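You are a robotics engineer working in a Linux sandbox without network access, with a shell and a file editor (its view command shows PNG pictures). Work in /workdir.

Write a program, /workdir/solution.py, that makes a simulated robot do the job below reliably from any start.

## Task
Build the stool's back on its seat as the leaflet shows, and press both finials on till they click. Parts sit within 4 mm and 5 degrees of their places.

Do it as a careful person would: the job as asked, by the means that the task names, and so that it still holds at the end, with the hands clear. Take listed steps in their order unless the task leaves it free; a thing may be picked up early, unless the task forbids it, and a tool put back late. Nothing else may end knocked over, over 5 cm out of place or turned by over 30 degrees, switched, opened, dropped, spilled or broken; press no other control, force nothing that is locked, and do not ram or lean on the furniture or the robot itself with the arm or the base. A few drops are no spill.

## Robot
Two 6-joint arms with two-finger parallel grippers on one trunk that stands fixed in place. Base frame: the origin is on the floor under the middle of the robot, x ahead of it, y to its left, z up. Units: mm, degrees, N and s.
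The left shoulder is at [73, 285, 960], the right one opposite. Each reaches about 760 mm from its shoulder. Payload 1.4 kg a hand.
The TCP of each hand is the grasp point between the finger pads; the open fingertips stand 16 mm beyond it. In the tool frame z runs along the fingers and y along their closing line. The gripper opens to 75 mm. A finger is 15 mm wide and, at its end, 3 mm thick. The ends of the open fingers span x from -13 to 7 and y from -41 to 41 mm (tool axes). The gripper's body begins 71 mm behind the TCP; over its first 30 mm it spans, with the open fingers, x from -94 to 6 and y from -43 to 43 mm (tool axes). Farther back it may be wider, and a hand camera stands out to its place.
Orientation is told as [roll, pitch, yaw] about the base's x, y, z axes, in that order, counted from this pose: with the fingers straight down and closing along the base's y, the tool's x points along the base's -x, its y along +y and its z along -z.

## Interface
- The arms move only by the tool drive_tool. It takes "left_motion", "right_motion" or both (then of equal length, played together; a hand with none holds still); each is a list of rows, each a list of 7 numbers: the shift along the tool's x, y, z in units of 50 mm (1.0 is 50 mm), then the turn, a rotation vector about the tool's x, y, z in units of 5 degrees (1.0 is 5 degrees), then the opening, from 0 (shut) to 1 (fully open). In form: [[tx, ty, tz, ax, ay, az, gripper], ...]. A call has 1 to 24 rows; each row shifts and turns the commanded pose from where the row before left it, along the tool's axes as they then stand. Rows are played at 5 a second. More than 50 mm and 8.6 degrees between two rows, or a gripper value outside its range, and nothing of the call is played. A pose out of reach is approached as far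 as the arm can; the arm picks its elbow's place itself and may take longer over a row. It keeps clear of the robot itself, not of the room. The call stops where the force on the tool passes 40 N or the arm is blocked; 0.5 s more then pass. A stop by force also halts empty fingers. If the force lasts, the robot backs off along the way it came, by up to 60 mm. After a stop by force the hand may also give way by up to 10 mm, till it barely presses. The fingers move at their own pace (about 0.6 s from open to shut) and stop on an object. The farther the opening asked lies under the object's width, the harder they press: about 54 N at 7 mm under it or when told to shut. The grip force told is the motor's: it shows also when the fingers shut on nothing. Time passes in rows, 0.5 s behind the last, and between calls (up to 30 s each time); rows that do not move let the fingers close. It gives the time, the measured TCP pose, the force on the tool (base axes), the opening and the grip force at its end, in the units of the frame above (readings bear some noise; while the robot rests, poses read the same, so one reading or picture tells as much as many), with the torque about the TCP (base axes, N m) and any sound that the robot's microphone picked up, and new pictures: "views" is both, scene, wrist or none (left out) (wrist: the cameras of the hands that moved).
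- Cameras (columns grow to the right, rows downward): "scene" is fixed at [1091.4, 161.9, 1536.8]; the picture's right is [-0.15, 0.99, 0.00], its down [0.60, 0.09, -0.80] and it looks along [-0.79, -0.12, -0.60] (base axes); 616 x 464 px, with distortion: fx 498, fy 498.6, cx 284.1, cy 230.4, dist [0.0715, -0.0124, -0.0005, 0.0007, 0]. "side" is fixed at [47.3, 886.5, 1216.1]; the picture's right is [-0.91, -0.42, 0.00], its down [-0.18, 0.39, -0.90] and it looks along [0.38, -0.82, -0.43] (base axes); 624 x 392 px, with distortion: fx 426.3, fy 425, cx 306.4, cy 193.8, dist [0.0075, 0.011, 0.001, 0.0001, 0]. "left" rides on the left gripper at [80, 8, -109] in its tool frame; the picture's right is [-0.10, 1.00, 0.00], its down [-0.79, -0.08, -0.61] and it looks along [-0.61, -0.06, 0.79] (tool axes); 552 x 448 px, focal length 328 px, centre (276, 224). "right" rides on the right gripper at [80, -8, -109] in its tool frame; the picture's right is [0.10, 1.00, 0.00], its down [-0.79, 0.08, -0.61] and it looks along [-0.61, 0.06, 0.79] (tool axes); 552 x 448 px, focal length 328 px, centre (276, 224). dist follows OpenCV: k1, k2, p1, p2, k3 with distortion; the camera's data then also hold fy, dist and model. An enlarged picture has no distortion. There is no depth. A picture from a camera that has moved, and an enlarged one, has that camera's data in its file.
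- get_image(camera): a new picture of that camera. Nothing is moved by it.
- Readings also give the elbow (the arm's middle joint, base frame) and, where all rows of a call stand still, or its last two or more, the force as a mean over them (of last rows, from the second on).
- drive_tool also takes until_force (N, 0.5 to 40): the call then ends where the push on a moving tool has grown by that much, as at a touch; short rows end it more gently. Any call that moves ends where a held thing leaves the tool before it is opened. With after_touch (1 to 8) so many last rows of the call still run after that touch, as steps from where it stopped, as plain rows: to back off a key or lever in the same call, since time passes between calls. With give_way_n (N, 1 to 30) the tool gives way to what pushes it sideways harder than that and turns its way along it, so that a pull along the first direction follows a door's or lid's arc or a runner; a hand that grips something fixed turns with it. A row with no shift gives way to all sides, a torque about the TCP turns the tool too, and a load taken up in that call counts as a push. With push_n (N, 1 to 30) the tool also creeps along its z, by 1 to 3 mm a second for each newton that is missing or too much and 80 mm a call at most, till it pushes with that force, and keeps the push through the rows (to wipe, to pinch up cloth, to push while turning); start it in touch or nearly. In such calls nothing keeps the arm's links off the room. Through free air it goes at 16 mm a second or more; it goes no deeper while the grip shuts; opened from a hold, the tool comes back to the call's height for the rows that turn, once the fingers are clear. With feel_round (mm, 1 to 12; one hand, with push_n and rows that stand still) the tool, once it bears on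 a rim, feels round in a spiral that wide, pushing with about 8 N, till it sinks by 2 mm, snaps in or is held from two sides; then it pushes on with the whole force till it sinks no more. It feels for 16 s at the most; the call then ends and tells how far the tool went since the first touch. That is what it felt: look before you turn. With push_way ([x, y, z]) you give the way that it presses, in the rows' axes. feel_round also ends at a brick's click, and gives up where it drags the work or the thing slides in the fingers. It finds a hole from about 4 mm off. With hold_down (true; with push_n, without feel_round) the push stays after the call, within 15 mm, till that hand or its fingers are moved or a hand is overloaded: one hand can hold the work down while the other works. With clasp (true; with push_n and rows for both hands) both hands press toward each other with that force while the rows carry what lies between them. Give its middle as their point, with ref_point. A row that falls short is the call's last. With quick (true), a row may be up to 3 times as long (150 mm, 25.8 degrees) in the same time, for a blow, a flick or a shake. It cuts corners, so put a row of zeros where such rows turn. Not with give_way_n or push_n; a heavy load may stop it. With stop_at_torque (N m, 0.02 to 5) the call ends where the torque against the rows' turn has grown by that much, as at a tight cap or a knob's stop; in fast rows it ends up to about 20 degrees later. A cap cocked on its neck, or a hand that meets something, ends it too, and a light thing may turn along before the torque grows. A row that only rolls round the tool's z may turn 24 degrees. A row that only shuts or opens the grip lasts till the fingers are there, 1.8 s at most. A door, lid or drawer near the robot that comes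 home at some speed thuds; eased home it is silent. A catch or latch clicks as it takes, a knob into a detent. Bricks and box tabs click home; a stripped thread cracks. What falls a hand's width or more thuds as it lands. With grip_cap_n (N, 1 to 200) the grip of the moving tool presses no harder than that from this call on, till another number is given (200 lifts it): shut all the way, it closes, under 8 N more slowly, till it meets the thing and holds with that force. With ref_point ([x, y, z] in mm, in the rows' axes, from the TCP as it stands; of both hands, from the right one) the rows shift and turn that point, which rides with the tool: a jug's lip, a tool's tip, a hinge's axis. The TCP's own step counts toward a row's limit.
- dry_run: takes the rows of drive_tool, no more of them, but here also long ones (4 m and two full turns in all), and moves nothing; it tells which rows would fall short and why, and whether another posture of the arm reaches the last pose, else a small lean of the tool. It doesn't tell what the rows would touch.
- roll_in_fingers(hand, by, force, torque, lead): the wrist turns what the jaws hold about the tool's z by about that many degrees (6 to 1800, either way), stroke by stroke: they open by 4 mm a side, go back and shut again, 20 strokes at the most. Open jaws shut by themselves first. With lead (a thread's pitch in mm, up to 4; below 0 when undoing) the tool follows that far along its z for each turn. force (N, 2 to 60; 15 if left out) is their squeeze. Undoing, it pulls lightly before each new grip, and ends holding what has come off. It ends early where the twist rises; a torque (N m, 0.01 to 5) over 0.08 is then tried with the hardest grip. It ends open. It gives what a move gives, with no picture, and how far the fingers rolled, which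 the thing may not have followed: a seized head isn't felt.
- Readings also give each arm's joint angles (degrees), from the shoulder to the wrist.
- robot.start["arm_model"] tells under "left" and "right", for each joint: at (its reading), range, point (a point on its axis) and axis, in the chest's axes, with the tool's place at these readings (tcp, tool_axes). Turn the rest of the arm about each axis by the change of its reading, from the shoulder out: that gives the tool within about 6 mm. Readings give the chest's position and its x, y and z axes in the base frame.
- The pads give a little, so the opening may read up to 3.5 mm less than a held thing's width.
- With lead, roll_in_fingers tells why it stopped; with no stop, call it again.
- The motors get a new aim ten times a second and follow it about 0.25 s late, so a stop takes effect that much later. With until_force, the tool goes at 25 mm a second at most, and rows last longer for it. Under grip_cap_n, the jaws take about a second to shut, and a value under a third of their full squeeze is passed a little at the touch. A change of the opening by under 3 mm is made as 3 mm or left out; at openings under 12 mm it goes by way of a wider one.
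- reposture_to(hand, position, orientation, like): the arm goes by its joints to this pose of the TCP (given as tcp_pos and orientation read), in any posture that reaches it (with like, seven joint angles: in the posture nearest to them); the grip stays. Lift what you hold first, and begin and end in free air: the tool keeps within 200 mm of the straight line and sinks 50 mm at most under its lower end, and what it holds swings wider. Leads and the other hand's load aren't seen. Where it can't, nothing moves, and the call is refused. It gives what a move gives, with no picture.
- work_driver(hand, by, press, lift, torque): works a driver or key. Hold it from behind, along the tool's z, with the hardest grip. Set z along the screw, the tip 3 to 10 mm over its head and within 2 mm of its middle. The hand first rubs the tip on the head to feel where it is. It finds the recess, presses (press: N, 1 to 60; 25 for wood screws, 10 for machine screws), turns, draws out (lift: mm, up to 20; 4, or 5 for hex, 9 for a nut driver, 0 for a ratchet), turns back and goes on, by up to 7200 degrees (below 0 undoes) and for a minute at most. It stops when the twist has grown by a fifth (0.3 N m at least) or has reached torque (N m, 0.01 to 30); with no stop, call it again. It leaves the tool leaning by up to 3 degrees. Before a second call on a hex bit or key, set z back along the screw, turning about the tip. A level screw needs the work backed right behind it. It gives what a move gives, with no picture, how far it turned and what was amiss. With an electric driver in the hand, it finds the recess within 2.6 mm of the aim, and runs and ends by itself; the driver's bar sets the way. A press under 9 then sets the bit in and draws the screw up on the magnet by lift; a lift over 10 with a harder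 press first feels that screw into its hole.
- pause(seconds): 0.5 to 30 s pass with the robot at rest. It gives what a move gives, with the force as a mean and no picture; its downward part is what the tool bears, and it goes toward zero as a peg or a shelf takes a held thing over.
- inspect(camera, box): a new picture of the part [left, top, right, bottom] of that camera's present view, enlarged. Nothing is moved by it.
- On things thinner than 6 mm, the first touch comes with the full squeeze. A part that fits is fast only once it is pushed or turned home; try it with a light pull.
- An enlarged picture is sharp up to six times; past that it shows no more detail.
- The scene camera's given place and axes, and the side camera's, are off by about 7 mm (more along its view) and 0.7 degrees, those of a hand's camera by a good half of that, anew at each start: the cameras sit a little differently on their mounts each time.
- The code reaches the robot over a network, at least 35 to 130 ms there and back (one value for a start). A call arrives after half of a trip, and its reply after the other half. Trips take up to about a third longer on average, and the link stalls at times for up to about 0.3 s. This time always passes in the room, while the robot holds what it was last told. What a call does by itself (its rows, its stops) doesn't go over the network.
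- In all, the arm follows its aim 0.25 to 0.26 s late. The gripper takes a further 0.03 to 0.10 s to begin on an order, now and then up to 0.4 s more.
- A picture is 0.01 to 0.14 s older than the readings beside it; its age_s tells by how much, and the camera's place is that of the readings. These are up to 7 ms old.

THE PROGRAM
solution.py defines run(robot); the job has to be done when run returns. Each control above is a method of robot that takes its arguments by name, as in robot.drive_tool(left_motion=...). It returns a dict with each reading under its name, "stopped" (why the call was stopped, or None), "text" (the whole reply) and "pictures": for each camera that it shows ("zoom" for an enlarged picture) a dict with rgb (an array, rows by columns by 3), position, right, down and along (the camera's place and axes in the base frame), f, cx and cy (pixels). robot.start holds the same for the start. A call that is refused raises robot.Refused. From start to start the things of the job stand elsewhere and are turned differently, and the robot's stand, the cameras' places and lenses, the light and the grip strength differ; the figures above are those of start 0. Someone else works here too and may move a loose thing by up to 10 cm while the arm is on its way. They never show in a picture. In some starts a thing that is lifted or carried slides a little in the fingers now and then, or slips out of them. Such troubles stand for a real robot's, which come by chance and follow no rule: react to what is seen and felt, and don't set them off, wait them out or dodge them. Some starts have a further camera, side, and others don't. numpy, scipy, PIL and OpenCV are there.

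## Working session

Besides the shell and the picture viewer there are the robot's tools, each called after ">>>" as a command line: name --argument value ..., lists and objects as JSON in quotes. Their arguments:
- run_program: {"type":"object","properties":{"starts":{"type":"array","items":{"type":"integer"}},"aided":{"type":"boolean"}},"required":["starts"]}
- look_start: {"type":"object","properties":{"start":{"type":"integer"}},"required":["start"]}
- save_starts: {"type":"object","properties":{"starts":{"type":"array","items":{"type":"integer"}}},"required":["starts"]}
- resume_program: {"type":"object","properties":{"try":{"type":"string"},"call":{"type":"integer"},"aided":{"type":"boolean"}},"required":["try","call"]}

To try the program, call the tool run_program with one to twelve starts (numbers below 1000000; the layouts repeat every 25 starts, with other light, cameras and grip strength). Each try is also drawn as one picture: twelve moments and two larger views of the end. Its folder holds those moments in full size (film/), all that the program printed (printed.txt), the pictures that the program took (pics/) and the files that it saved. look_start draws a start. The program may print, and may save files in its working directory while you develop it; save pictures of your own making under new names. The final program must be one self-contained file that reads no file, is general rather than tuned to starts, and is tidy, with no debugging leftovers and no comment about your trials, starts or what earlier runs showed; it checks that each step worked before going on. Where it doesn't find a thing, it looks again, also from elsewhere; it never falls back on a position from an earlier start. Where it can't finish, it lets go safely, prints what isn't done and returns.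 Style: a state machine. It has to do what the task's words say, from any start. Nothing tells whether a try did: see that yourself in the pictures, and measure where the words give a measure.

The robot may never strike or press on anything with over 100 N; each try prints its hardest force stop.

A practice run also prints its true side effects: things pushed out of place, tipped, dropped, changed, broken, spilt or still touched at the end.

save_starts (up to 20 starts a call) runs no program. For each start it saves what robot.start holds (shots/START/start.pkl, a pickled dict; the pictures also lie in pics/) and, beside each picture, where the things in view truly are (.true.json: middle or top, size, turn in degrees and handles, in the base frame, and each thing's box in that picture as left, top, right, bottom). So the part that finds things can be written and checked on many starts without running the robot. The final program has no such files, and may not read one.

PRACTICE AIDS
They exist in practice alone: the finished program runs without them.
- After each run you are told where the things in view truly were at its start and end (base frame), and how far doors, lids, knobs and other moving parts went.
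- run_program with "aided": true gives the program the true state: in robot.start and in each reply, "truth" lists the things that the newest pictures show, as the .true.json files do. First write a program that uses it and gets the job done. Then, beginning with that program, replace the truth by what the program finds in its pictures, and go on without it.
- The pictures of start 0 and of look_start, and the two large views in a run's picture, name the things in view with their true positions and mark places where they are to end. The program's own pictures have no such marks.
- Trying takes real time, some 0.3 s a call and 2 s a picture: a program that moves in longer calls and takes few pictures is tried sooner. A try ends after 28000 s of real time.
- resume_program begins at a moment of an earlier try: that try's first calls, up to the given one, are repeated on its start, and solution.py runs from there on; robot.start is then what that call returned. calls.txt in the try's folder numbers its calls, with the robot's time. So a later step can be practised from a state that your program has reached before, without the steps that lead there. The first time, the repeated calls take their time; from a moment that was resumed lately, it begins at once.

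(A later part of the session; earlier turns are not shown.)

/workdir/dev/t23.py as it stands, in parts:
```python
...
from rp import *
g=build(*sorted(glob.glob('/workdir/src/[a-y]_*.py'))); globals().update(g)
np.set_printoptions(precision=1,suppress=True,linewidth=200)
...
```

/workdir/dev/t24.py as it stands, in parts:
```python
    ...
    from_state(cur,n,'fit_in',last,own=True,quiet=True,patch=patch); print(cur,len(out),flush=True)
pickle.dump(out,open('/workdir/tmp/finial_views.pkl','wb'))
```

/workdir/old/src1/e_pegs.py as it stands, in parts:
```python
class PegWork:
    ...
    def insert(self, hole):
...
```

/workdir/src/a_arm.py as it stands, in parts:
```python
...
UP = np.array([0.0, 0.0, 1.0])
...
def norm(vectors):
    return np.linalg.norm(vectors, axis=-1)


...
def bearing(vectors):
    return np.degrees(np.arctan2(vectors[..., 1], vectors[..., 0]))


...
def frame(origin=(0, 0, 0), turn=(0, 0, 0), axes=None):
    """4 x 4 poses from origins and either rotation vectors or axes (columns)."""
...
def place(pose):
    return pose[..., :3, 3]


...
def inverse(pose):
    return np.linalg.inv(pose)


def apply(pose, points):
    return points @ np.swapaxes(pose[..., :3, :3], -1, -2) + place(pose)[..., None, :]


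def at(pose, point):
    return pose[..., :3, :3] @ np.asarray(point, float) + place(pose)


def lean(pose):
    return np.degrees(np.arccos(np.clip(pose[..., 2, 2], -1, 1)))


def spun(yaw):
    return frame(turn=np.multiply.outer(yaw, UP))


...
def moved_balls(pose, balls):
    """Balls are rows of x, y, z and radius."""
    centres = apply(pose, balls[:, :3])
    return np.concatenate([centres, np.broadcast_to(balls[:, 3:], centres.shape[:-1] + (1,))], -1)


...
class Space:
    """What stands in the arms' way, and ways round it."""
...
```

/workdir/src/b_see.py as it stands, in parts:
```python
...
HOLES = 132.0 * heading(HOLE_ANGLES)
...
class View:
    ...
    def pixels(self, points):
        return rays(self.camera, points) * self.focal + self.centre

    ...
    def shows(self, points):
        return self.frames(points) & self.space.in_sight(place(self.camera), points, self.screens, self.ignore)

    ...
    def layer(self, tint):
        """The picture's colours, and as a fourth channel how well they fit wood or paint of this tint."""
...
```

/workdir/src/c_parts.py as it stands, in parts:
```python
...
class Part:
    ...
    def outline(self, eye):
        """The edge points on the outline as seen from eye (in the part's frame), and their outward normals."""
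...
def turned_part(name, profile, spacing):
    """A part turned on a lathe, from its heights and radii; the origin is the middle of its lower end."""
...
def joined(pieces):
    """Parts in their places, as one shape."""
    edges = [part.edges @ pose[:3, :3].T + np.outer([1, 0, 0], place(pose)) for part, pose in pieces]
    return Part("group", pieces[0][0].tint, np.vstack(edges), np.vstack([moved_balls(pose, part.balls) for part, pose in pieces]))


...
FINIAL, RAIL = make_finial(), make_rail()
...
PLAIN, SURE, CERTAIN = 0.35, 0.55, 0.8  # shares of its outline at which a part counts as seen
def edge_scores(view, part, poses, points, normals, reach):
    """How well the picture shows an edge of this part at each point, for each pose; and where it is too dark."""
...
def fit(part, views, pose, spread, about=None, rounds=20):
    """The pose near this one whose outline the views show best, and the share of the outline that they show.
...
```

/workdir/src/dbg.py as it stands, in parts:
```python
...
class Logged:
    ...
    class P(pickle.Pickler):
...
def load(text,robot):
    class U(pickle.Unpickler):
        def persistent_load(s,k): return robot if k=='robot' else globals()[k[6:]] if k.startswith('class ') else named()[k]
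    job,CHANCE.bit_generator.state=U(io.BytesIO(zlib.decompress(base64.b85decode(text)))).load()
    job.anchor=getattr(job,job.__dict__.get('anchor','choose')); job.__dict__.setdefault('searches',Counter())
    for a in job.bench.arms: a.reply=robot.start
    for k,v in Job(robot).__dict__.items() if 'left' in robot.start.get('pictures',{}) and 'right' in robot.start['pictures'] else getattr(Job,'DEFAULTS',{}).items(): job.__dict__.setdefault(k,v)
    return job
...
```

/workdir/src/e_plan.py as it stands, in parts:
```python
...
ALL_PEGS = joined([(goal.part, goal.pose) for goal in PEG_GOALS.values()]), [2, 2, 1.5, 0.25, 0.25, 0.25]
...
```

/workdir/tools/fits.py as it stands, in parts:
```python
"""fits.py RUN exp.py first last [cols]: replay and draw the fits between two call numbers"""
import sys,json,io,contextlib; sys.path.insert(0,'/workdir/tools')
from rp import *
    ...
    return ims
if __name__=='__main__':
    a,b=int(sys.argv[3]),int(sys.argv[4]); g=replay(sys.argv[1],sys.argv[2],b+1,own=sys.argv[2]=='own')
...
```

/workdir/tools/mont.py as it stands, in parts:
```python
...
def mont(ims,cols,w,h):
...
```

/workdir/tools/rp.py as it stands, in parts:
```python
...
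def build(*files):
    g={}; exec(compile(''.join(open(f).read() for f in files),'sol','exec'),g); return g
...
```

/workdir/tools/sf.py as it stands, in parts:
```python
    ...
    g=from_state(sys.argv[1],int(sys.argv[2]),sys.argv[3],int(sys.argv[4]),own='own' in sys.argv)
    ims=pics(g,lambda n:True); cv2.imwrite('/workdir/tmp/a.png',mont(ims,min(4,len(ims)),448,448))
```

```bash
cd /workdir && cat > dev/t25.py <<'E'
"""pin fits on the collected views"""
import sys; sys.path.insert(0,'/workdir/tools')
from fits import *
import pickle,types
g=build(*sorted(glob.glob('/workdir/src/[a-y]_*.py'))); globals().update({k:v for k,v in g.items() if k[0]!='_'})
DATA=pickle.load(open('/workdir/tmp/finial_views.pkl','rb'))
class V(View):
    def __init__(s,d,e):
        s.rgb,s.focal,s.centre,s.screens,s.cam=d['rgb'],d['focal'],d['centre'],list(d['screens']),d['camera']
        s.arm=types.SimpleNamespace(white=d['white'],name=d['name']); s.layers={}; s.correction=np.eye(4); s.ignore=()
        s.space=Space([]); s.space.things=e['things']; s.space.boxes=e['boxes']
    @property
    def camera(s): return s.correction@s.cam
def crop(v,P,part=None,pose=None,half=22,size=220,like=None):
    u=v.pixels(P[None])[0]; k=size/(2*half*v.focal/norm(P-place(v.camera)))
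    M=np.array([[k,0,size/2-k*u[0]],[0,k,size/2-k*u[1]]])
    src=v.rgb[:,:,::-1] if not like else cv2.cvtColor((v.layer(like)[...,3]*255).astype(np.uint8),cv2.COLOR_GRAY2BGR)
    im=cv2.warpAffine(np.ascontiguousarray(src),M,(size,size),flags=cv2.INTER_CUBIC)
    for part,pose in part or []:
        p,nr=part.outline(place(inverse(pose)@v.camera)); sh=v.shows(apply(pose,p)); sc,hid=edge_scores(v,part,pose[None],p,nr,1.5)
        for x,a,h,o in zip(v.pixels(apply(pose,p))@M[:,:2].T+M[:,2],sc[0],hid[0],sh): cv2.circle(im,tuple((x*16).clip(-1e5,1e5).astype(int).tolist()),10,(128,128,128) if not o else (255,0,0) if h else (0,255,0) if a>.38 else (0,0,255),-1,cv2.LINE_AA,4)
    return im[::-1,::-1].copy()
if __name__=='__main__':
    ims=[]
    for i in [0,1,2,5,6,8,9,10,13,14,35,36,37,46,47,50,51,52]:
        e=DATA[i]; P=HOLES[7 if 'left' in e['goal'] else 0]+170*UP
        for d in e['views']:
            v=V(d,e); ims.append((crop(v,P),'%d %s'%(i,d['name'][0]))); ims.append((crop(v,P,like='pale'),''))
    cv2.imwrite('/workdir/tmp/a.png',mont(ims,8,220,220))
E
rm -f tmp/a.png; OMP_NUM_THREADS=1 python dev/t25.py
```

```text
(no output)
```

View /workdir/tmp/a.png

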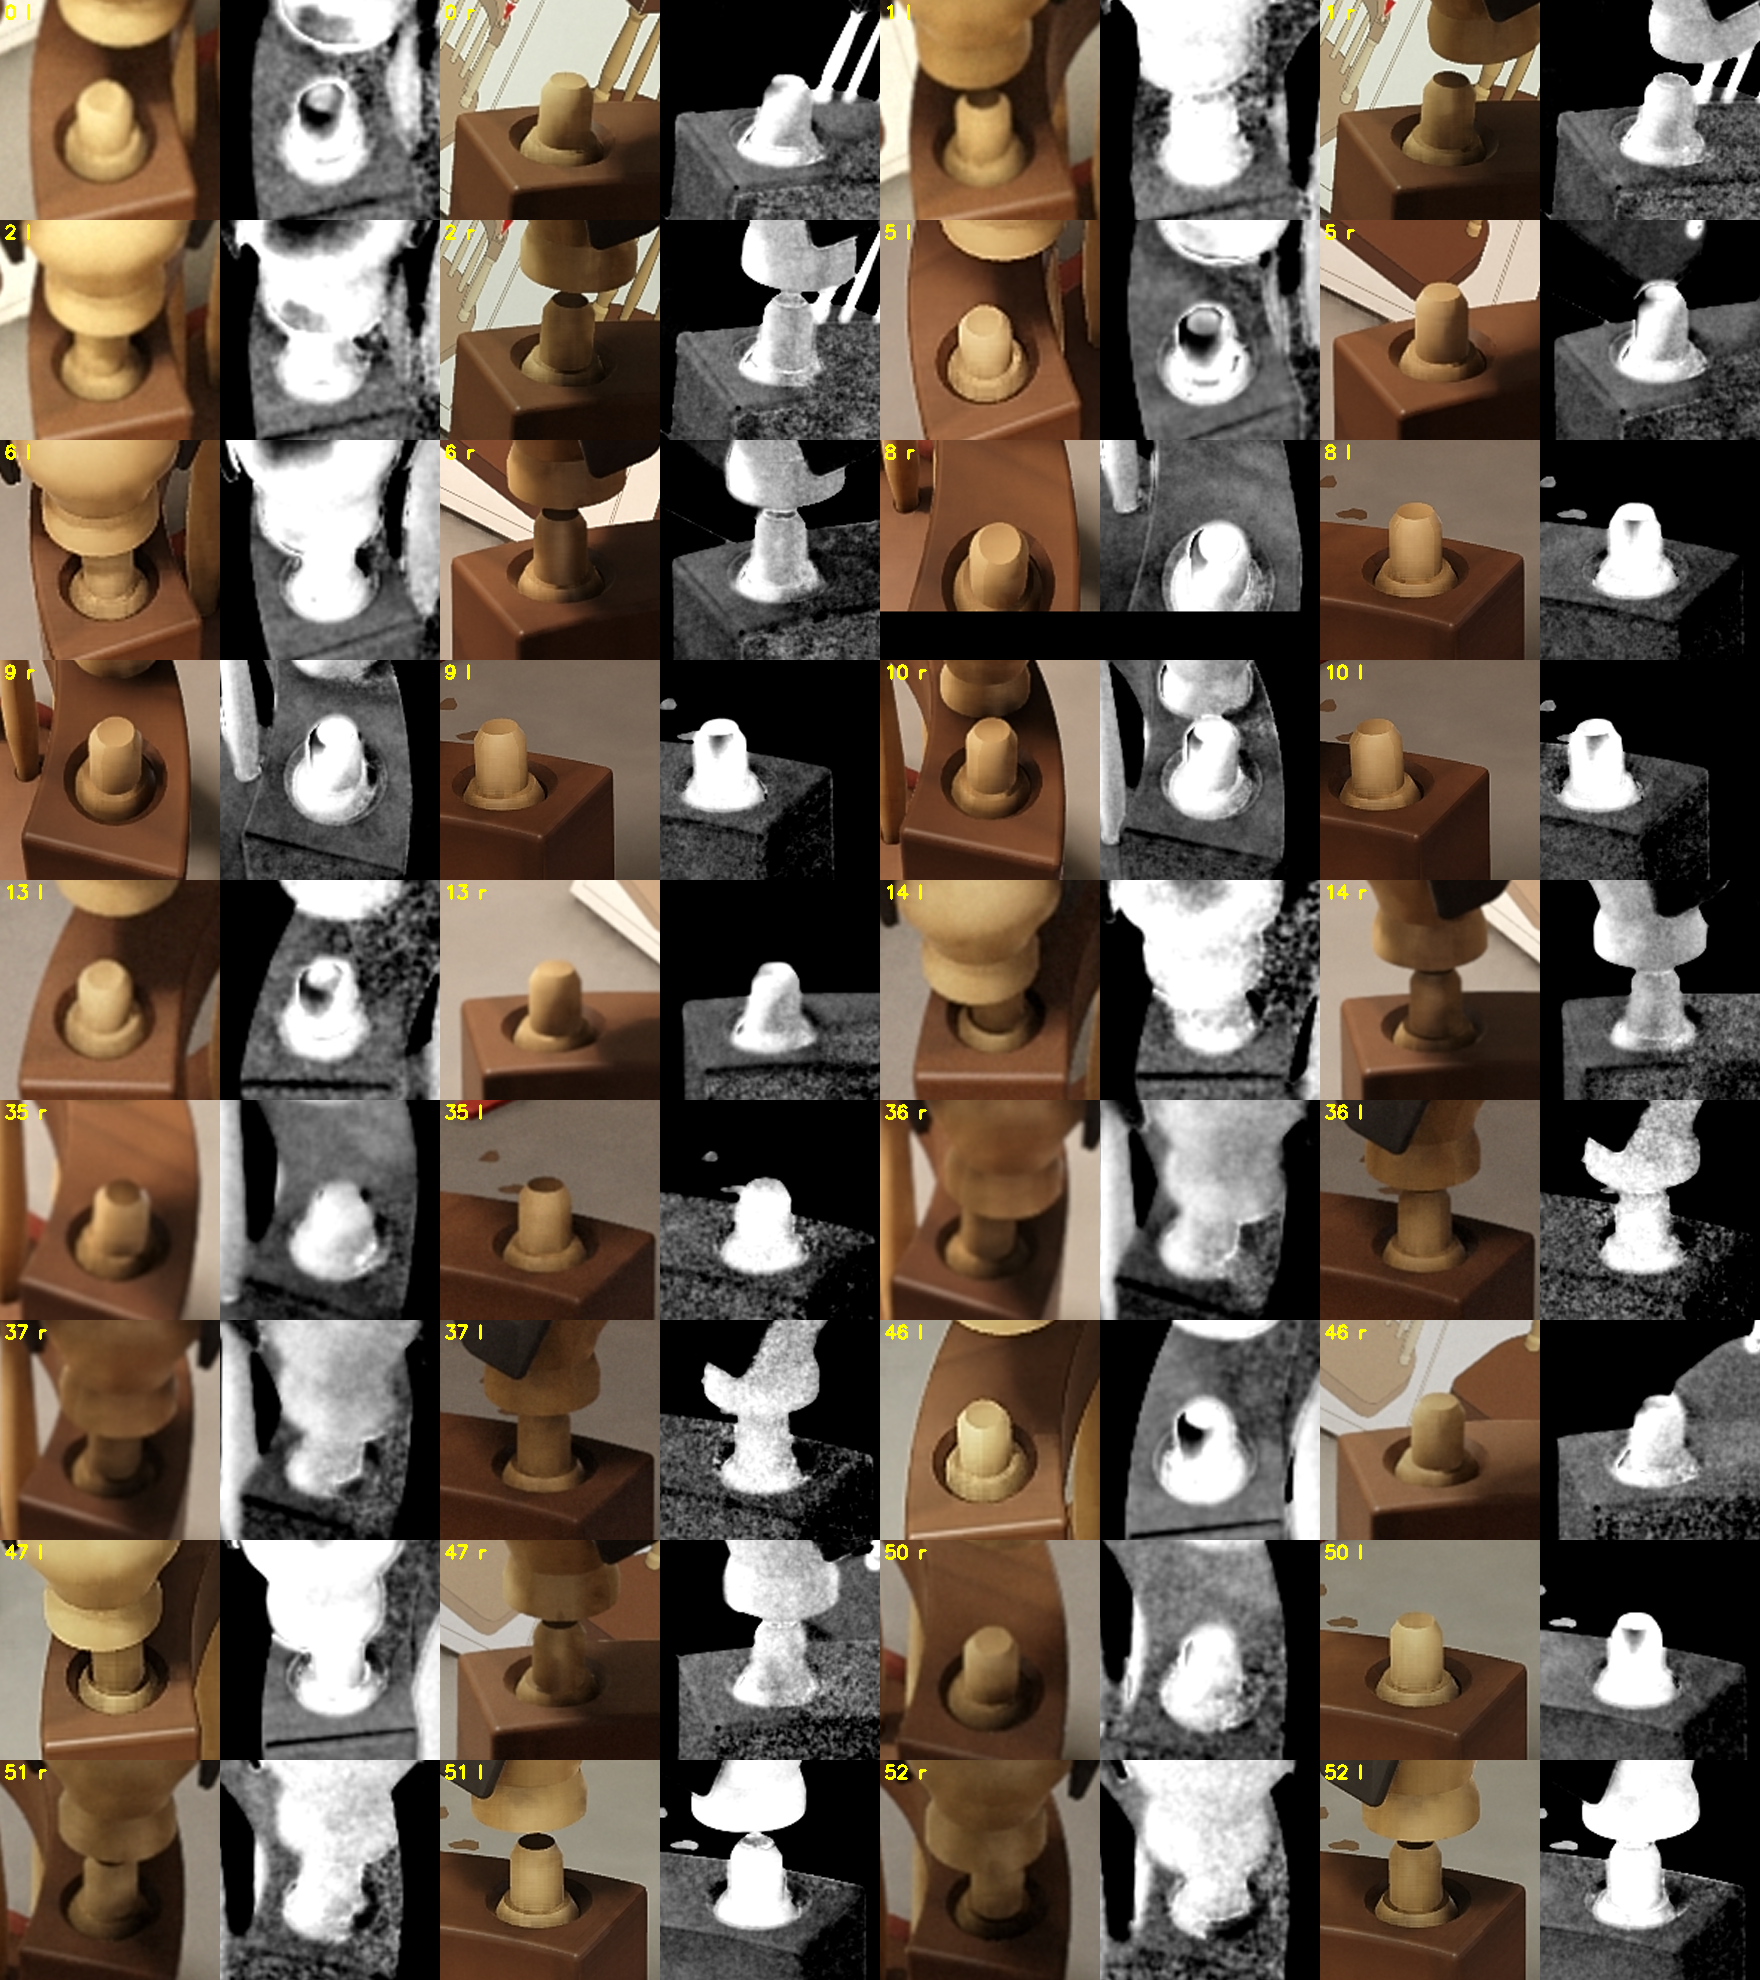

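```bash
cd /workdir && cat > dev/t26.py <<'E'
import sys; sys.path.insert(0,'/workdir/dev')
from t25 import *
np.set_printoptions(precision=1,suppress=True,linewidth=200)
PIN2=turned_part("pin",[(0,8),(3,6.5),(3,5),(11,5),(14,3.5)],1.0)
if 'b' in sys.argv: PIN2=turned_part("pin",[(0,8),(1,8),(3,6.5),(3,5),(11,5),(14,3.5)],1.0)
ims=[]
sel=[0,1,2,3,5,6,7,13,14,15,16,17,35,36,37,38,39,46,47,48,50,51,52,53]
for i in sel:
    e=DATA[i]; h=HOLES[7 if 'left' in e['goal'] else 0]; P=h+174*UP; views=[]; line='%2d'%i
    balls=moved_balls(e['pose'],FINIAL.balls); pin=joined([(PIN2,frame(h+160*UP))]); cam0=[]
    for d in e['views']:
        v=V(d,e); v.screens.append(balls)
        for mate,spread in [ALL_PEGS,(pin,[1.5,1.5,.4,0,0,0])]:
            found,q=fit(mate,[v],np.eye(4),spread,frame(P))
            if q>PLAIN: v.correction=inverse(found)@v.correction
            line+=' %s %.2f'%(at(found,P)-P,q)
        line+=' |'; views.append(v); v.pin=(pin,np.eye(4))
    about=frame(place(e['tool']))@spun(bearing(e['tool'][:3,1])-90)
    for v in views: v.screens.pop()
    pose,q=fit(FINIAL,views,e['pose'],np.array([1.5,1.2,1.5,.5,3,0])*[1.5,1.5,1.5,1.5,1,1],about)
    inh=inverse(e['tool0'])@pose
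    print(line,'fin',place(pose)-P,'q %.2f'%q,'in hand',place(inh),'lean %.1f'%lean(pose),flush=True)
    for v in views: ims.append((crop(v,P,[v.pin,(FINIAL,pose)],half=30,size=300),'%d %s'%(i,v.arm.name[0])))
cv2.imwrite('/workdir/tmp/a.png',mont(ims,6,300,300))
E
rm -f tmp/a.png; OMP_NUM_THREADS=1 python dev/t26.py
```

```text
 0 [0.5 0.4 0.1] 0.86 [-0.2  0.5  0.1] 0.67 | [ 3.2 -1.   1.1] 0.73 [ 0.7  0.7 -0. ] 0.81 | fin [ 1.7 -5.3 23.1] q 0.78 in hand [ 6.6 -2.2 27.3] lean 0.6
 1 [-1.1  2.6 -0.5] 0.83 [ 1.1 -0.9  0.4] 0.85 | [ 3.5 -1.4  1.8] 0.73 [ 0.2  0.2 -0.1] 0.77 | fin [ 5.8 -2.   7.9] q 0.83 in hand [ 7.3 -0.8 26.8] lean 9.6
 2 [-1.3  3.2 -1.9] 0.83 [ 2.4 -1.9  0.3] 0.79 | [ 3.8 -0.8  1.2] 0.72 [ 0.6  0.5 -0.1] 0.74 | fin [-0.2 -1.   7.5] q 0.79 in hand [ 6.7 -0.7 26.8] lean 1.1
 3 [-2.9  0.5 -0.9] 0.84 [ 2.  -1.2  0.1] 0.77 | [ 2.8 -2.1  2. ] 0.65 [0.7 0.7 0.3] 0.72 | fin [1.4 1.2 3.1] q 0.74 in hand [ 6.9 -1.  27.2] lean 1.6
 5 [-0.   0.8 -0.7] 0.86 [0.3 0.1 0.1] 0.76 | [ 2.8 -0.4  2.4] 0.79 [0.5 0.4 0.1] 0.83 | fin [-2.  -4.9 28.1] q 0.83 in hand [ 8.8 -2.7 23.1] lean 0.8
 6 [-0.5  0.6 -0.7] 0.85 [ 0.5 -0.   0.1] 0.84 | [ 2.8 -0.2  1.9] 0.74 [0.7 1.1 0. ] 0.80 | fin [ 1.4 -0.   5.6] q 0.83 in hand [ 8.7 -1.4 23.2] lean 1.1
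 7 [-1.3  1.  -1.2] 0.86 [ 1.2 -0.2 -0.1] 0.81 | [ 3.5 -0.1  1.7] 0.78 [0.6 1.  0.1] 0.85 | fin [1.7 1.4 5.6] q 0.84 in hand [ 8.3 -1.  22.6] lean 0.5
13 [ 0.9  0.6 -0.3] 0.88 [0.  0.3 0.1] 0.78 | [ 0.5 -1.4  0.4] 0.71 [0.7 1.4 0. ] 0.87 | fin [ 1.9 -3.7 25.4] q 0.86 in hand [ 6.5 -2.8 27.6] lean 0.6
14 [-0.9 -2.3 -1.9] 0.86 [1.7 0.1 0.1] 0.70 | [ 0.6 -1.2  0.1] 0.64 [0.9 1.8 0.2] 0.80 | fin [0.5 3.3 3.7] q 0.83 in hand [ 6.9 -0.3 29.5] lean 0.7
15 [ 0.6  0.2 -0.1] 0.89 [0.2 0.  0.1] 0.61 | [ 1.1 -0.4  0.2] 0.62 [ 0.4  0.6 -0. ] 0.71 | fin [-0.5 -1.3  5.1] q 0.84 in hand [ 7.  -1.1 28.9] lean 1.0
16 [-1.3 -0.8  0.3] 0.88 [0.4 0.  0.1] 0.65 | [ 1.3 -0.2 -0.1] 0.63 [0.6 1.2 0.1] 0.75 | fin [-0.2  2.2  3.2] q 0.85 in hand [ 7.3 -0.6 29. ] lean 3.1
17 [-0.7 -1.1  0.6] 0.89 [ 0.9 -0.4  0.1] 0.72 | [ 1.5  0.3 -0.2] 0.65 [0.5 0.8 0.1] 0.71 | fin [1.7 3.4 2.3] q 0.82 in hand [ 6.7 -0.5 29.5] lean 0.4
35 [ 2.3 -0.7 -0.9] 0.83 [-0.2 -0.3  0.1] 0.88 | [0.7 0.6 0.6] 0.75 [ 0.6 -0.6  0. ] 0.86 | fin [ 0.6  6.3 25.9] q 0.91 in hand [ 8.9  3.2 25. ] lean 1.5
36 [-0.6  1.1 -1.8] 0.76 [ 0.7 -0.1  0.2] 0.57 | [ 1.8 -0.3  0.1] 0.71 [ 0.5 -0.4 -0. ] 0.75 | fin [ 2.3 -2.1  2.8] q 0.86 in hand [ 9.8  0.2 26.8] lean 1.5
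37 [ 0.9 -0.1 -5.8] 0.78 [3.3 2.2 0.4] 0.70 | [1.  0.5 0.2] 0.69 [ 1.1 -0.7  0. ] 0.75 | fin [ 0.  -0.   3.3] q 0.78 in hand [ 9.9  0.6 26.2] lean 0.6
38 [ 2.3 -0.1 -0.4] 0.84 [0.5 0.1 0.1] 0.69 | [0.5 0.8 0.3] 0.65 [ 1.5 -1.1  0.1] 0.70 | fin [-3.4  2.7  5.5] q 0.87 in hand [ 9.8  0.9 26.3] lean 1.4
39 [ 0.7  1.5 -3.5] 0.78 [1.8 0.2 0.3] 0.68 | [0.7 0.7 0.1] 0.65 [ 0.9 -0.6  0.1] 0.78 | fin [ 0.  -0.3  5.6] q 0.88 in hand [ 9.3  0.5 26. ] lean 0.5
46 [-0.7  0.7  0.1] 0.87 [1.1 0.4 0.1] 0.78 | [ 1.8 -0.1  0.9] 0.83 [ 0.8  1.1 -0.1] 0.88 | fin [-2.9 -5.1 31. ] q 0.89 in hand [14.4 -2.6 24.4] lean 0.5
47 [-2.1 -0.7 -0.3] 0.84 [ 1.9 -0.8  0.2] 0.88 | [ 1.9 -0.3  0.6] 0.80 [0.8 1.7 0.1] 0.83 | fin [1.7 1.6 4.8] q 0.85 in hand [14.1 -0.6 25.3] lean 0.1
48 [-2.3  1.2 -1. ] 0.85 [ 1.8 -0.5  0.2] 0.68 | [ 2.  -0.1  1.4] 0.76 [0.5 0.9 0.1] 0.71 | fin [-1.4 -0.4  3. ] q 0.84 in hand [14.3 -0.3 25.5] lean 0.4
50 [-1.  -0.7  0.1] 0.83 [ 0.1 -0.  -0. ] 0.85 | [2.2 1.3 1.1] 0.71 [ 1.2 -1.1  0.1] 0.88 | fin [ 5.3  1.3 26.3] q 0.85 in hand [10.5  1.9 22.9] lean 1.5
51 [-1.1 -0.7 -0.2] 0.83 [1.4 0.8 0.2] 0.71 | [1.7 1.7 1.4] 0.68 [ 0.9 -0.8 -0.4] 0.81 | fin [ 1.8 -0.3  6.1] q 0.86 in hand [11.3  1.4 23.5] lean 1.2
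52 [-0.5 -2.  -0.5] 0.85 [0.8 0.5 0.2] 0.68 | [2.1 1.4 0.3] 0.66 [ 1.3 -1.   0.1] 0.82 | fin [-2.9  1.1  6.9] q 0.81 in hand [11.1  1.3 23. ] lean 1.6
53 [-1.3 -2.3  0.1] 0.83 [2.5 1.4 0.2] 0.71 | [2.8 1.2 0.7] 0.67 [ 1.  -0.8  0. ] 0.78 | fin [-0.1  0.6  5.1] q 0.82 in hand [11.7  1.5 23.6] lean 0.6
```

View /workdir/tmp/a.png

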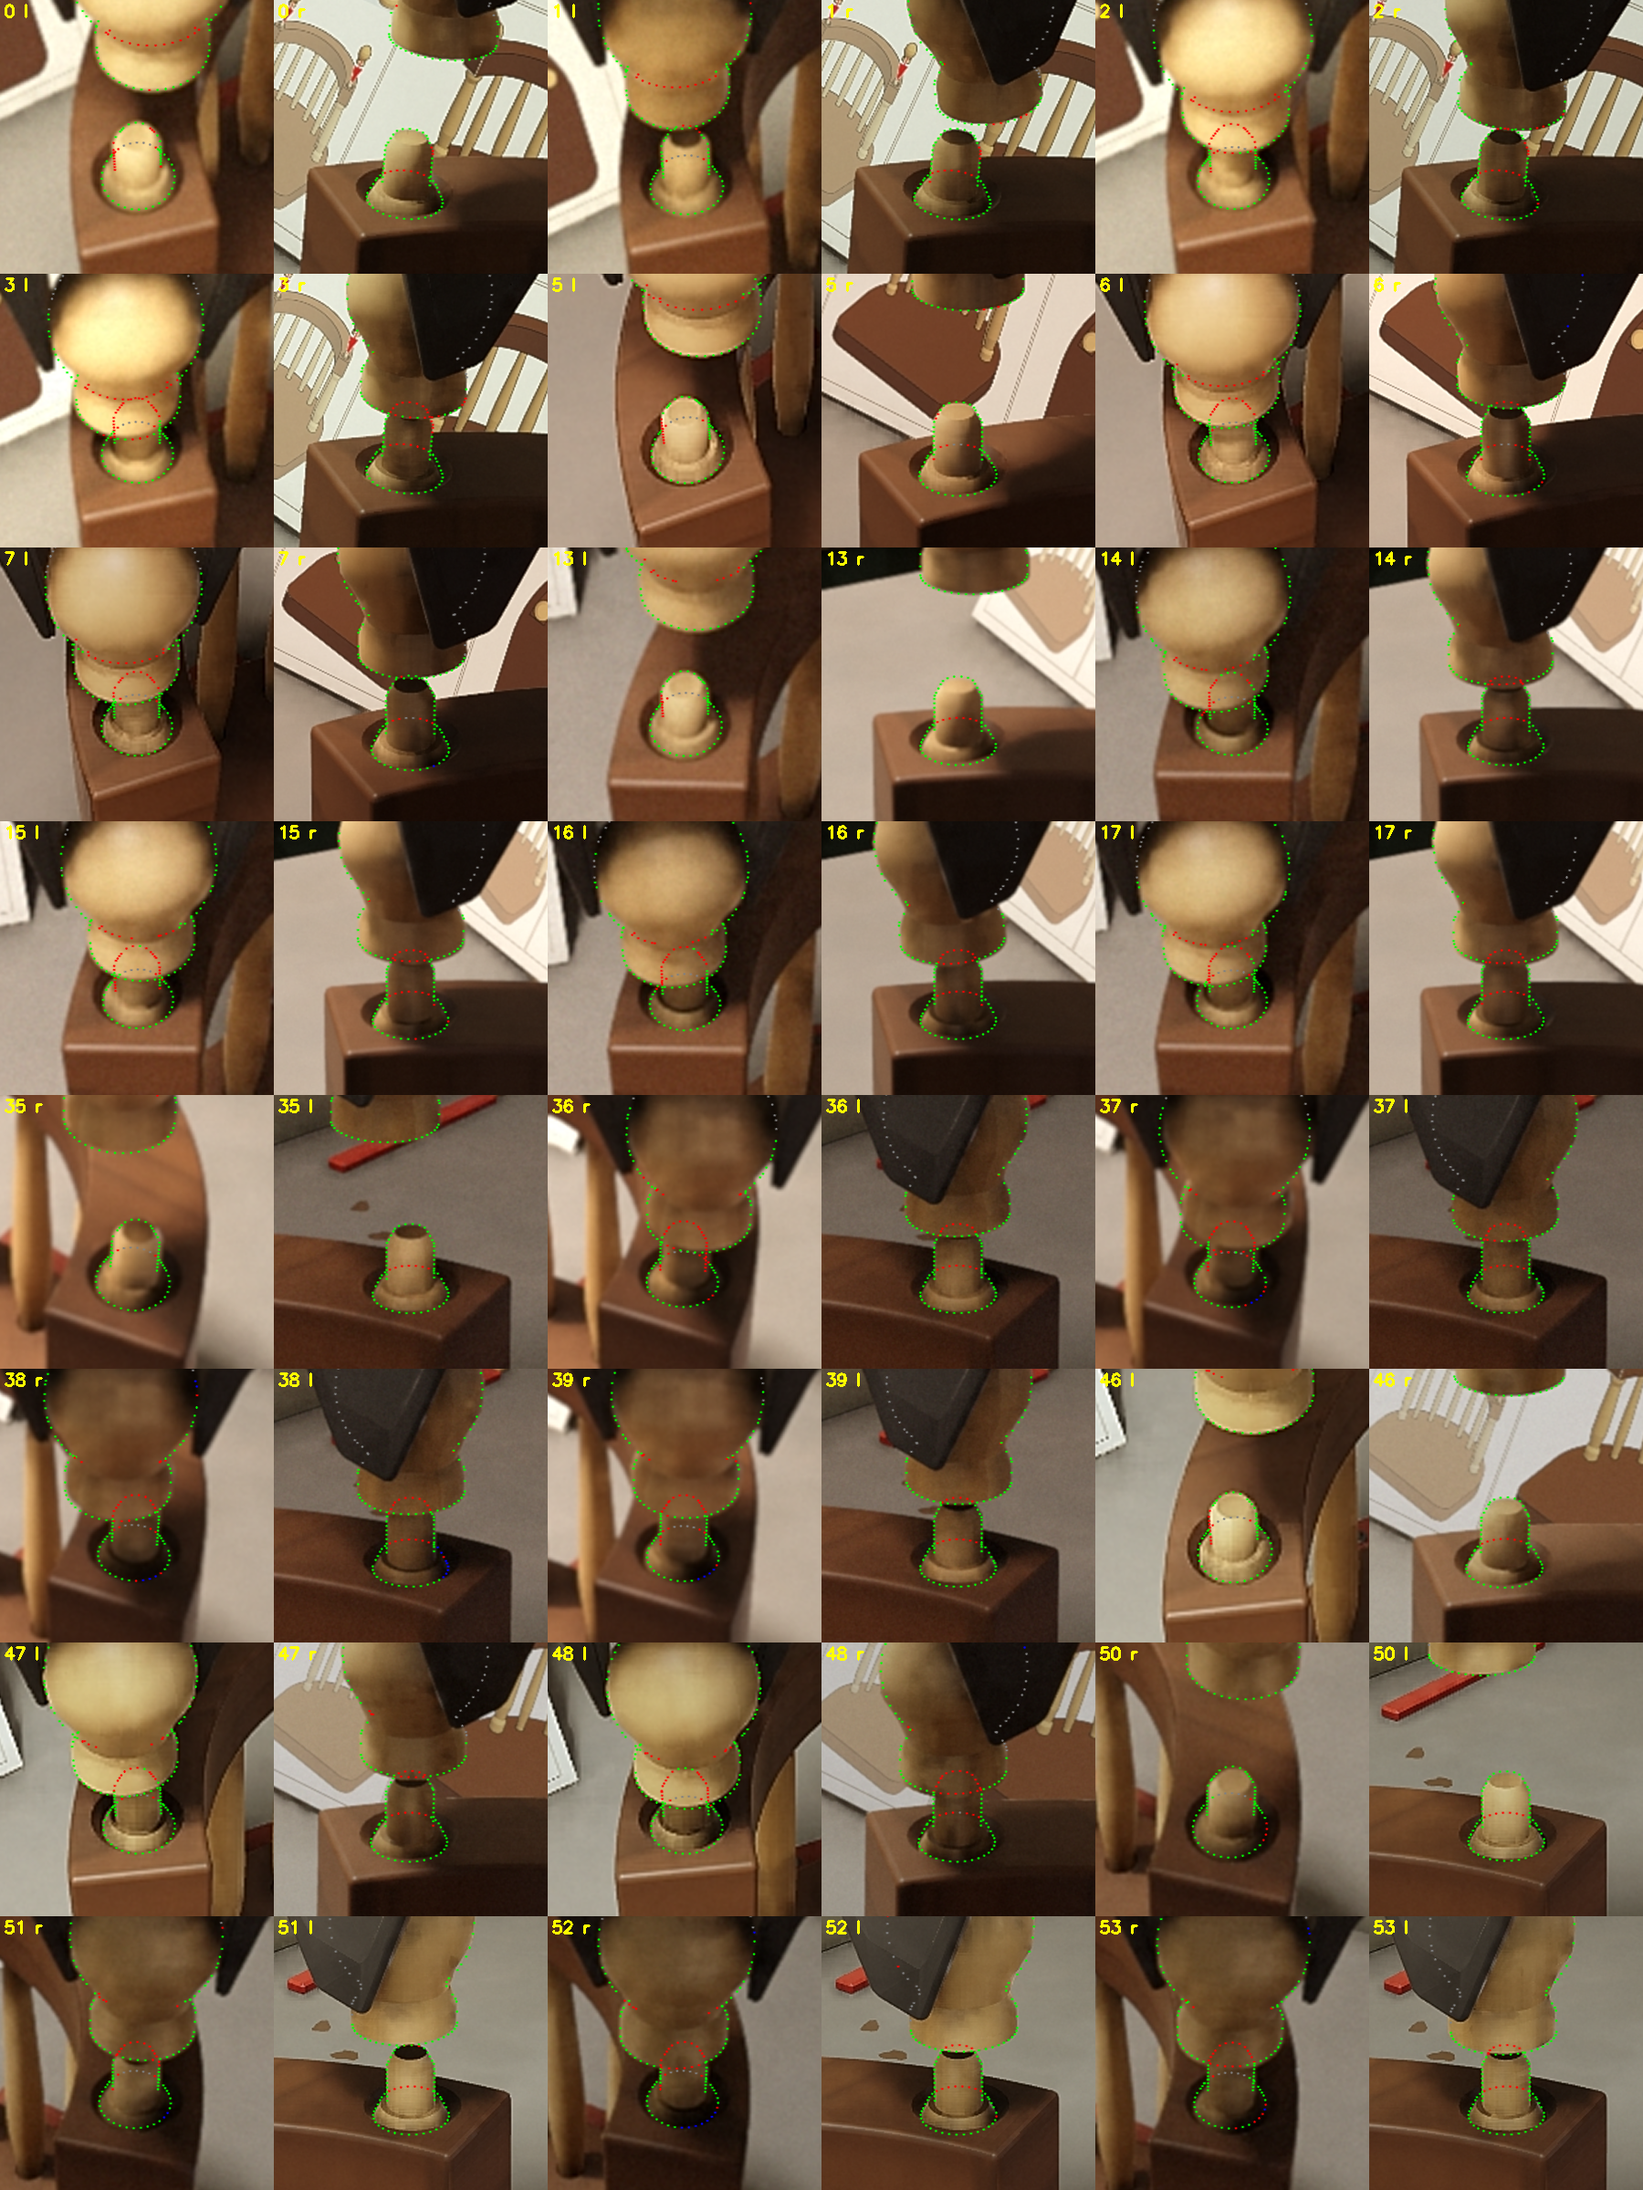

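```bash
cd /workdir && sed -e 's/\[ALL_PEGS,(pin,\[1.5,1.5,.4,0,0,0\])\]/[(pin,[2.5,2.5,1,0,0,0])]/' -e 's/^sel=.*/sel=[i for i in range(len(DATA)) if i not in (8,9,10,11,12)]/' dev/t26.py > dev/t27.py; OMP_NUM_THREADS=1 python dev/t27.py
```

```text
 0 [-0.1  1.   0.8] 0.66 | [4.8 0.7 0.4] 0.84 | fin [ 1.8 -5.2 23.2] q 0.76 in hand [ 6.6 -2.1 27.2] lean 0.6
 1 [-0.5  1.8  0.5] 0.82 | [5.2 0.4 0.7] 0.80 | fin [ 6.  -1.8  7.8] q 0.82 in hand [ 7.3 -0.6 27. ] lean 9.8
 2 [-0.1  1.9  0.1] 0.68 | [5.3 0.8 0.3] 0.75 | fin [-0.  -1.1  7.5] q 0.79 in hand [ 6.5 -0.7 26.9] lean 1.8
 3 [-1.1 -0.6 -0.4] 0.68 | [5.  0.2 0.8] 0.73 | fin [1.6 1.2 3.3] q 0.78 in hand [ 6.7 -0.9 27. ] lean 2.4
 4 [-2.   1.6 -0.7] 0.62 | [4.9 0.1 1.1] 0.75 | fin [ 0.3 -0.2  4.5] q 0.70 in hand [ 6.4 -0.7 26.5] lean 0.7
 5 [-0.2  1.1  0.1] 0.75 | [4.9 1.7 1. ] 0.83 | fin [-2.2 -4.5 28.3] q 0.83 in hand [ 9.1 -2.5 22.8] lean 0.1
 6 [-0.2  0.7 -0.3] 0.79 | [5.  2.4 1. ] 0.81 | fin [ 1.3 -0.1  5.6] q 0.82 in hand [ 8.8 -1.5 23.2] lean 1.4
 7 [-0.4  0.8 -0.7] 0.75 | [5.1 1.8 1. ] 0.83 | fin [1.6 1.6 5.7] q 0.84 in hand [ 8.5 -0.9 22.5] lean 0.3
13 [0.4 0.9 0.5] 0.78 | [ 1.5  0.9 -0.1] 0.87 | fin [ 2.1 -3.7 25.2] q 0.86 in hand [ 6.4 -2.7 27.9] lean 1.1
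14 [-0.6 -1.7  0.4] 0.67 | [1.7 1.  0.1] 0.78 | fin [0.7 3.3 3.4] q 0.82 in hand [ 6.8 -0.3 29.8] lean 1.5
15 [0.4 0.3 0.5] 0.62 | [ 1.7  0.8 -0.1] 0.73 | fin [-0.5 -1.3  5.1] q 0.85 in hand [ 7.  -1.2 28.9] lean 0.6
16 [-3.3  2.8 -0.9] 0.47 | [1.9 0.9 0.2] 0.77 | fin [-1.3 -0.7  5.3] q 0.73 in hand [ 7.3 -3.6 26.8] lean 3.0
17 [ 0.5 -1.5  0.3] 0.73 | [1.8 0.8 0.2] 0.74 | fin [1.6 3.2 2.4] q 0.83 in hand [ 6.7 -0.7 29.5] lean 0.5
18 [-0.6  2.5  0. ] 0.63 | [2.  0.9 0. ] 0.71 | fin [-1.  -1.1  4.8] q 0.85 in hand [ 6.9 -1.8 28.4] lean 1.2
19 [ 0.9 -0.1 -0.2] 0.69 | [2.  0.8 0. ] 0.77 | fin [0.9 3.  2.3] q 0.80 in hand [ 6.4 -0.2 29.4] lean 0.4
20 [-3.2  4.5 -0.3] 0.51 | [1.8 0.2 0.2] 0.71 | fin [-1.5 -2.1  6.1] q 0.67 in hand [ 6.5 -2.9 27.2] lean 0.5
21 [-2.4  2.8 -0.2] 0.55 | [ 2.3  1.1 -0.4] 0.72 | fin [-0.6 -1.4  6.2] q 0.74 in hand [ 6.2 -3.8 25.9] lean 1.3
22 [ 0.5 -0.6  0.7] 0.71 | [2.  0.3 0.1] 0.74 | fin [0.6 3.4 3.3] q 0.86 in hand [ 6.5 -0.3 29.7] lean 0.1
23 [0.5 0.1 0.4] 0.70 | [ 2.2 -0.   0.1] 0.74 | fin [0.5 2.4 3.6] q 0.87 in hand [ 6.8 -0.9 29.5] lean 0.6
24 [0.6 0.5 0.4] 0.85 | [3.7 0.6 0.9] 0.86 | fin [-2.3  1.8 21.8] q 0.85 in hand [ 7.5 -0.6 28.7] lean 2.2
25 [ 0.2 -0.3  0.3] 0.70 | [4.  0.6 0.7] 0.74 | fin [0.4 2.9 3.7] q 0.77 in hand [ 6.7 -0.2 29.6] lean 0.8
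26 [ 0.7  2.1 -0.1] 0.73 | [4.5 0.8 0.6] 0.82 | fin [-1.  -2.1  6.1] q 0.83 in hand [ 6.8 -1.3 29. ] lean 0.2
27 [-0.8 -0.7 -0.2] 0.74 | [4.5 0.6 0.7] 0.75 | fin [0.4 0.8 4.6] q 0.81 in hand [ 6.7 -0.9 29.1] lean 1.2
28 [ 0.2  0.9 -0. ] 0.58 | [4.4 0.2 0.9] 0.68 | fin [-2.8 -2.7  3.3] q 0.81 in hand [ 7.9 -2.9 28.3] lean 1.3
29 [-0.3 -2.2  0.3] 0.85 | [4.2 0.  0.8] 0.76 | fin [1.9 2.  3.5] q 0.80 in hand [ 6.6 -0.7 29.2] lean 1.4
30 [ 0.9 -0.7  0.3] 0.81 | [4.4 0.1 0.5] 0.75 | fin [2.6 1.4 3.9] q 0.85 in hand [ 7.2 -1.3 29.4] lean 0.9
31 [-0.9  2.5 -0.4] 0.58 | [ 4.4 -0.2  0.3] 0.69 | fin [-3.3 -1.2  6.6] q 0.75 in hand [ 7.1 -2.  27.5] lean 1.2
32 [ 0.8 -2.5  0.2] 0.62 | [ 4.8 -1.1  1. ] 0.65 | fin [0.  3.5 0.2] q 0.75 in hand [ 7.1  0.4 29.7] lean 2.1
33 [0.  0.4 0.5] 0.62 | [ 4.6 -0.3  0.4] 0.72 | fin [-0.4 -1.5  4.7] q 0.78 in hand [ 6.9 -0.  29.3] lean 0.7
34 [-0.2 -2.1  0.5] 0.75 | [ 4.4 -0.6  0.8] 0.72 | fin [1.4 1.  4. ] q 0.80 in hand [ 6.7 -0.1 29.4] lean 0.7
35 [ 1.1 -1.5  0.3] 0.88 | [ 1.9 -0.6  0.3] 0.88 | fin [ 0.7  6.3 26. ] q 0.88 in hand [ 8.8  3.1 24.9] lean 1.2
36 [-1.2 -0.4  0.5] 0.60 | [ 2.3 -0.6  0.1] 0.79 | fin [ 1.8 -1.8  2.9] q 0.87 in hand [ 9.9  0.7 26.6] lean 1.8
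37 [-0.6 -1.4  0.4] 0.56 | [ 2.  -0.2  0.3] 0.75 | fin [ 0.1 -0.1  3. ] q 0.88 in hand [10.   0.5 26.5] lean 0.8
38 [ 1.6 -0.8  1. ] 0.73 | [ 2.7 -0.9 -0. ] 0.70 | fin [-3.3  2.7  5.3] q 0.89 in hand [ 9.8  0.8 26.4] lean 1.2
39 [-0.5 -0.5  0.3] 0.61 | [ 2.1 -0.5  0.1] 0.79 | fin [-0.1 -0.1  5.3] q 0.89 in hand [ 9.5  0.8 26.3] lean 0.4
40 [0.8 0.8 0.7] 0.64 | [ 2.  -0.2  0.4] 0.82 | fin [ 1.2 -1.6  4. ] q 0.88 in hand [ 9.3 -0.1 26.8] lean 0.7
41 [ 0.6 -1.   0.3] 0.68 | [ 2.5 -0.2  0.3] 0.78 | fin [-2.   1.6  5.7] q 0.84 in hand [ 9.5  0.1 26.7] lean 1.0
42 [ 1.2  1.3 -1.7] 0.61 | [2.1 0.  0.1] 0.77 | fin [-0.5  0.1  4.4] q 0.87 in hand [ 9.4  0.1 26.7] lean 0.6
43 [-0.7  0.9  0.1] 0.61 | [ 2.7  0.4 -0.4] 0.78 | fin [-0.1 -1.8  4.3] q 0.91 in hand [ 9.5 -0.2 26.1] lean 0.7
44 [1.7 1.9 0.8] 0.67 | [ 2.6  0.4 -0.4] 0.75 | fin [-1.4  0.3  5.3] q 0.84 in hand [ 9.8 -0.5 26.6] lean 1.6
45 [0.1 1.3 0.9] 0.74 | [ 2.7  0.3 -0.5] 0.80 | fin [ 1.3 -1.3  4.9] q 0.87 in hand [ 9.4 -0.7 26.3] lean 0.9
46 [0.5 1.1 0.1] 0.76 | [3.1 2.  0.2] 0.87 | fin [-2.7 -5.2 31.2] q 0.89 in hand [14.1 -2.6 24.3] lean 0.7
47 [-0.6 -1.5  0.4] 0.78 | [3.3 2.4 0.1] 0.87 | fin [1.8 1.9 4.4] q 0.87 in hand [14.2 -0.4 25.7] lean 0.2
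48 [-0.8  0.8 -0.3] 0.61 | [3.4 2.1 0.7] 0.76 | fin [-1.6 -0.4  2.9] q 0.85 in hand [14.4 -0.3 25.4] lean 0.2
49 [-0.3 -0.4  0. ] 0.62 | [2.8 1.5 0.7] 0.77 | fin [-2.  -0.8  3.3] q 0.84 in hand [13.8 -0.7 25.1] lean 1.1
50 [-0.6 -0.5 -0.3] 0.85 | [ 4.2 -0.8  0.5] 0.88 | fin [ 5.4  1.3 26.4] q 0.87 in hand [10.4  1.8 23. ] lean 0.8
51 [0.2 0.1 0.2] 0.71 | [ 3.8 -0.4  0.5] 0.85 | fin [ 1.9 -0.2  5.9] q 0.86 in hand [11.3  1.4 23.8] lean 1.1
52 [ 0.4 -1.4 -0.3] 0.67 | [ 4.1 -0.2  0.3] 0.84 | fin [-2.8  1.2  6.6] q 0.83 in hand [11.1  1.3 23.3] lean 1.6
53 [ 1.6 -0.  -0.4] 0.74 | [4.1 0.  0.5] 0.81 | fin [0.5 0.2 4.8] q 0.81 in hand [11.5  0.9 24. ] lean 0.7
```

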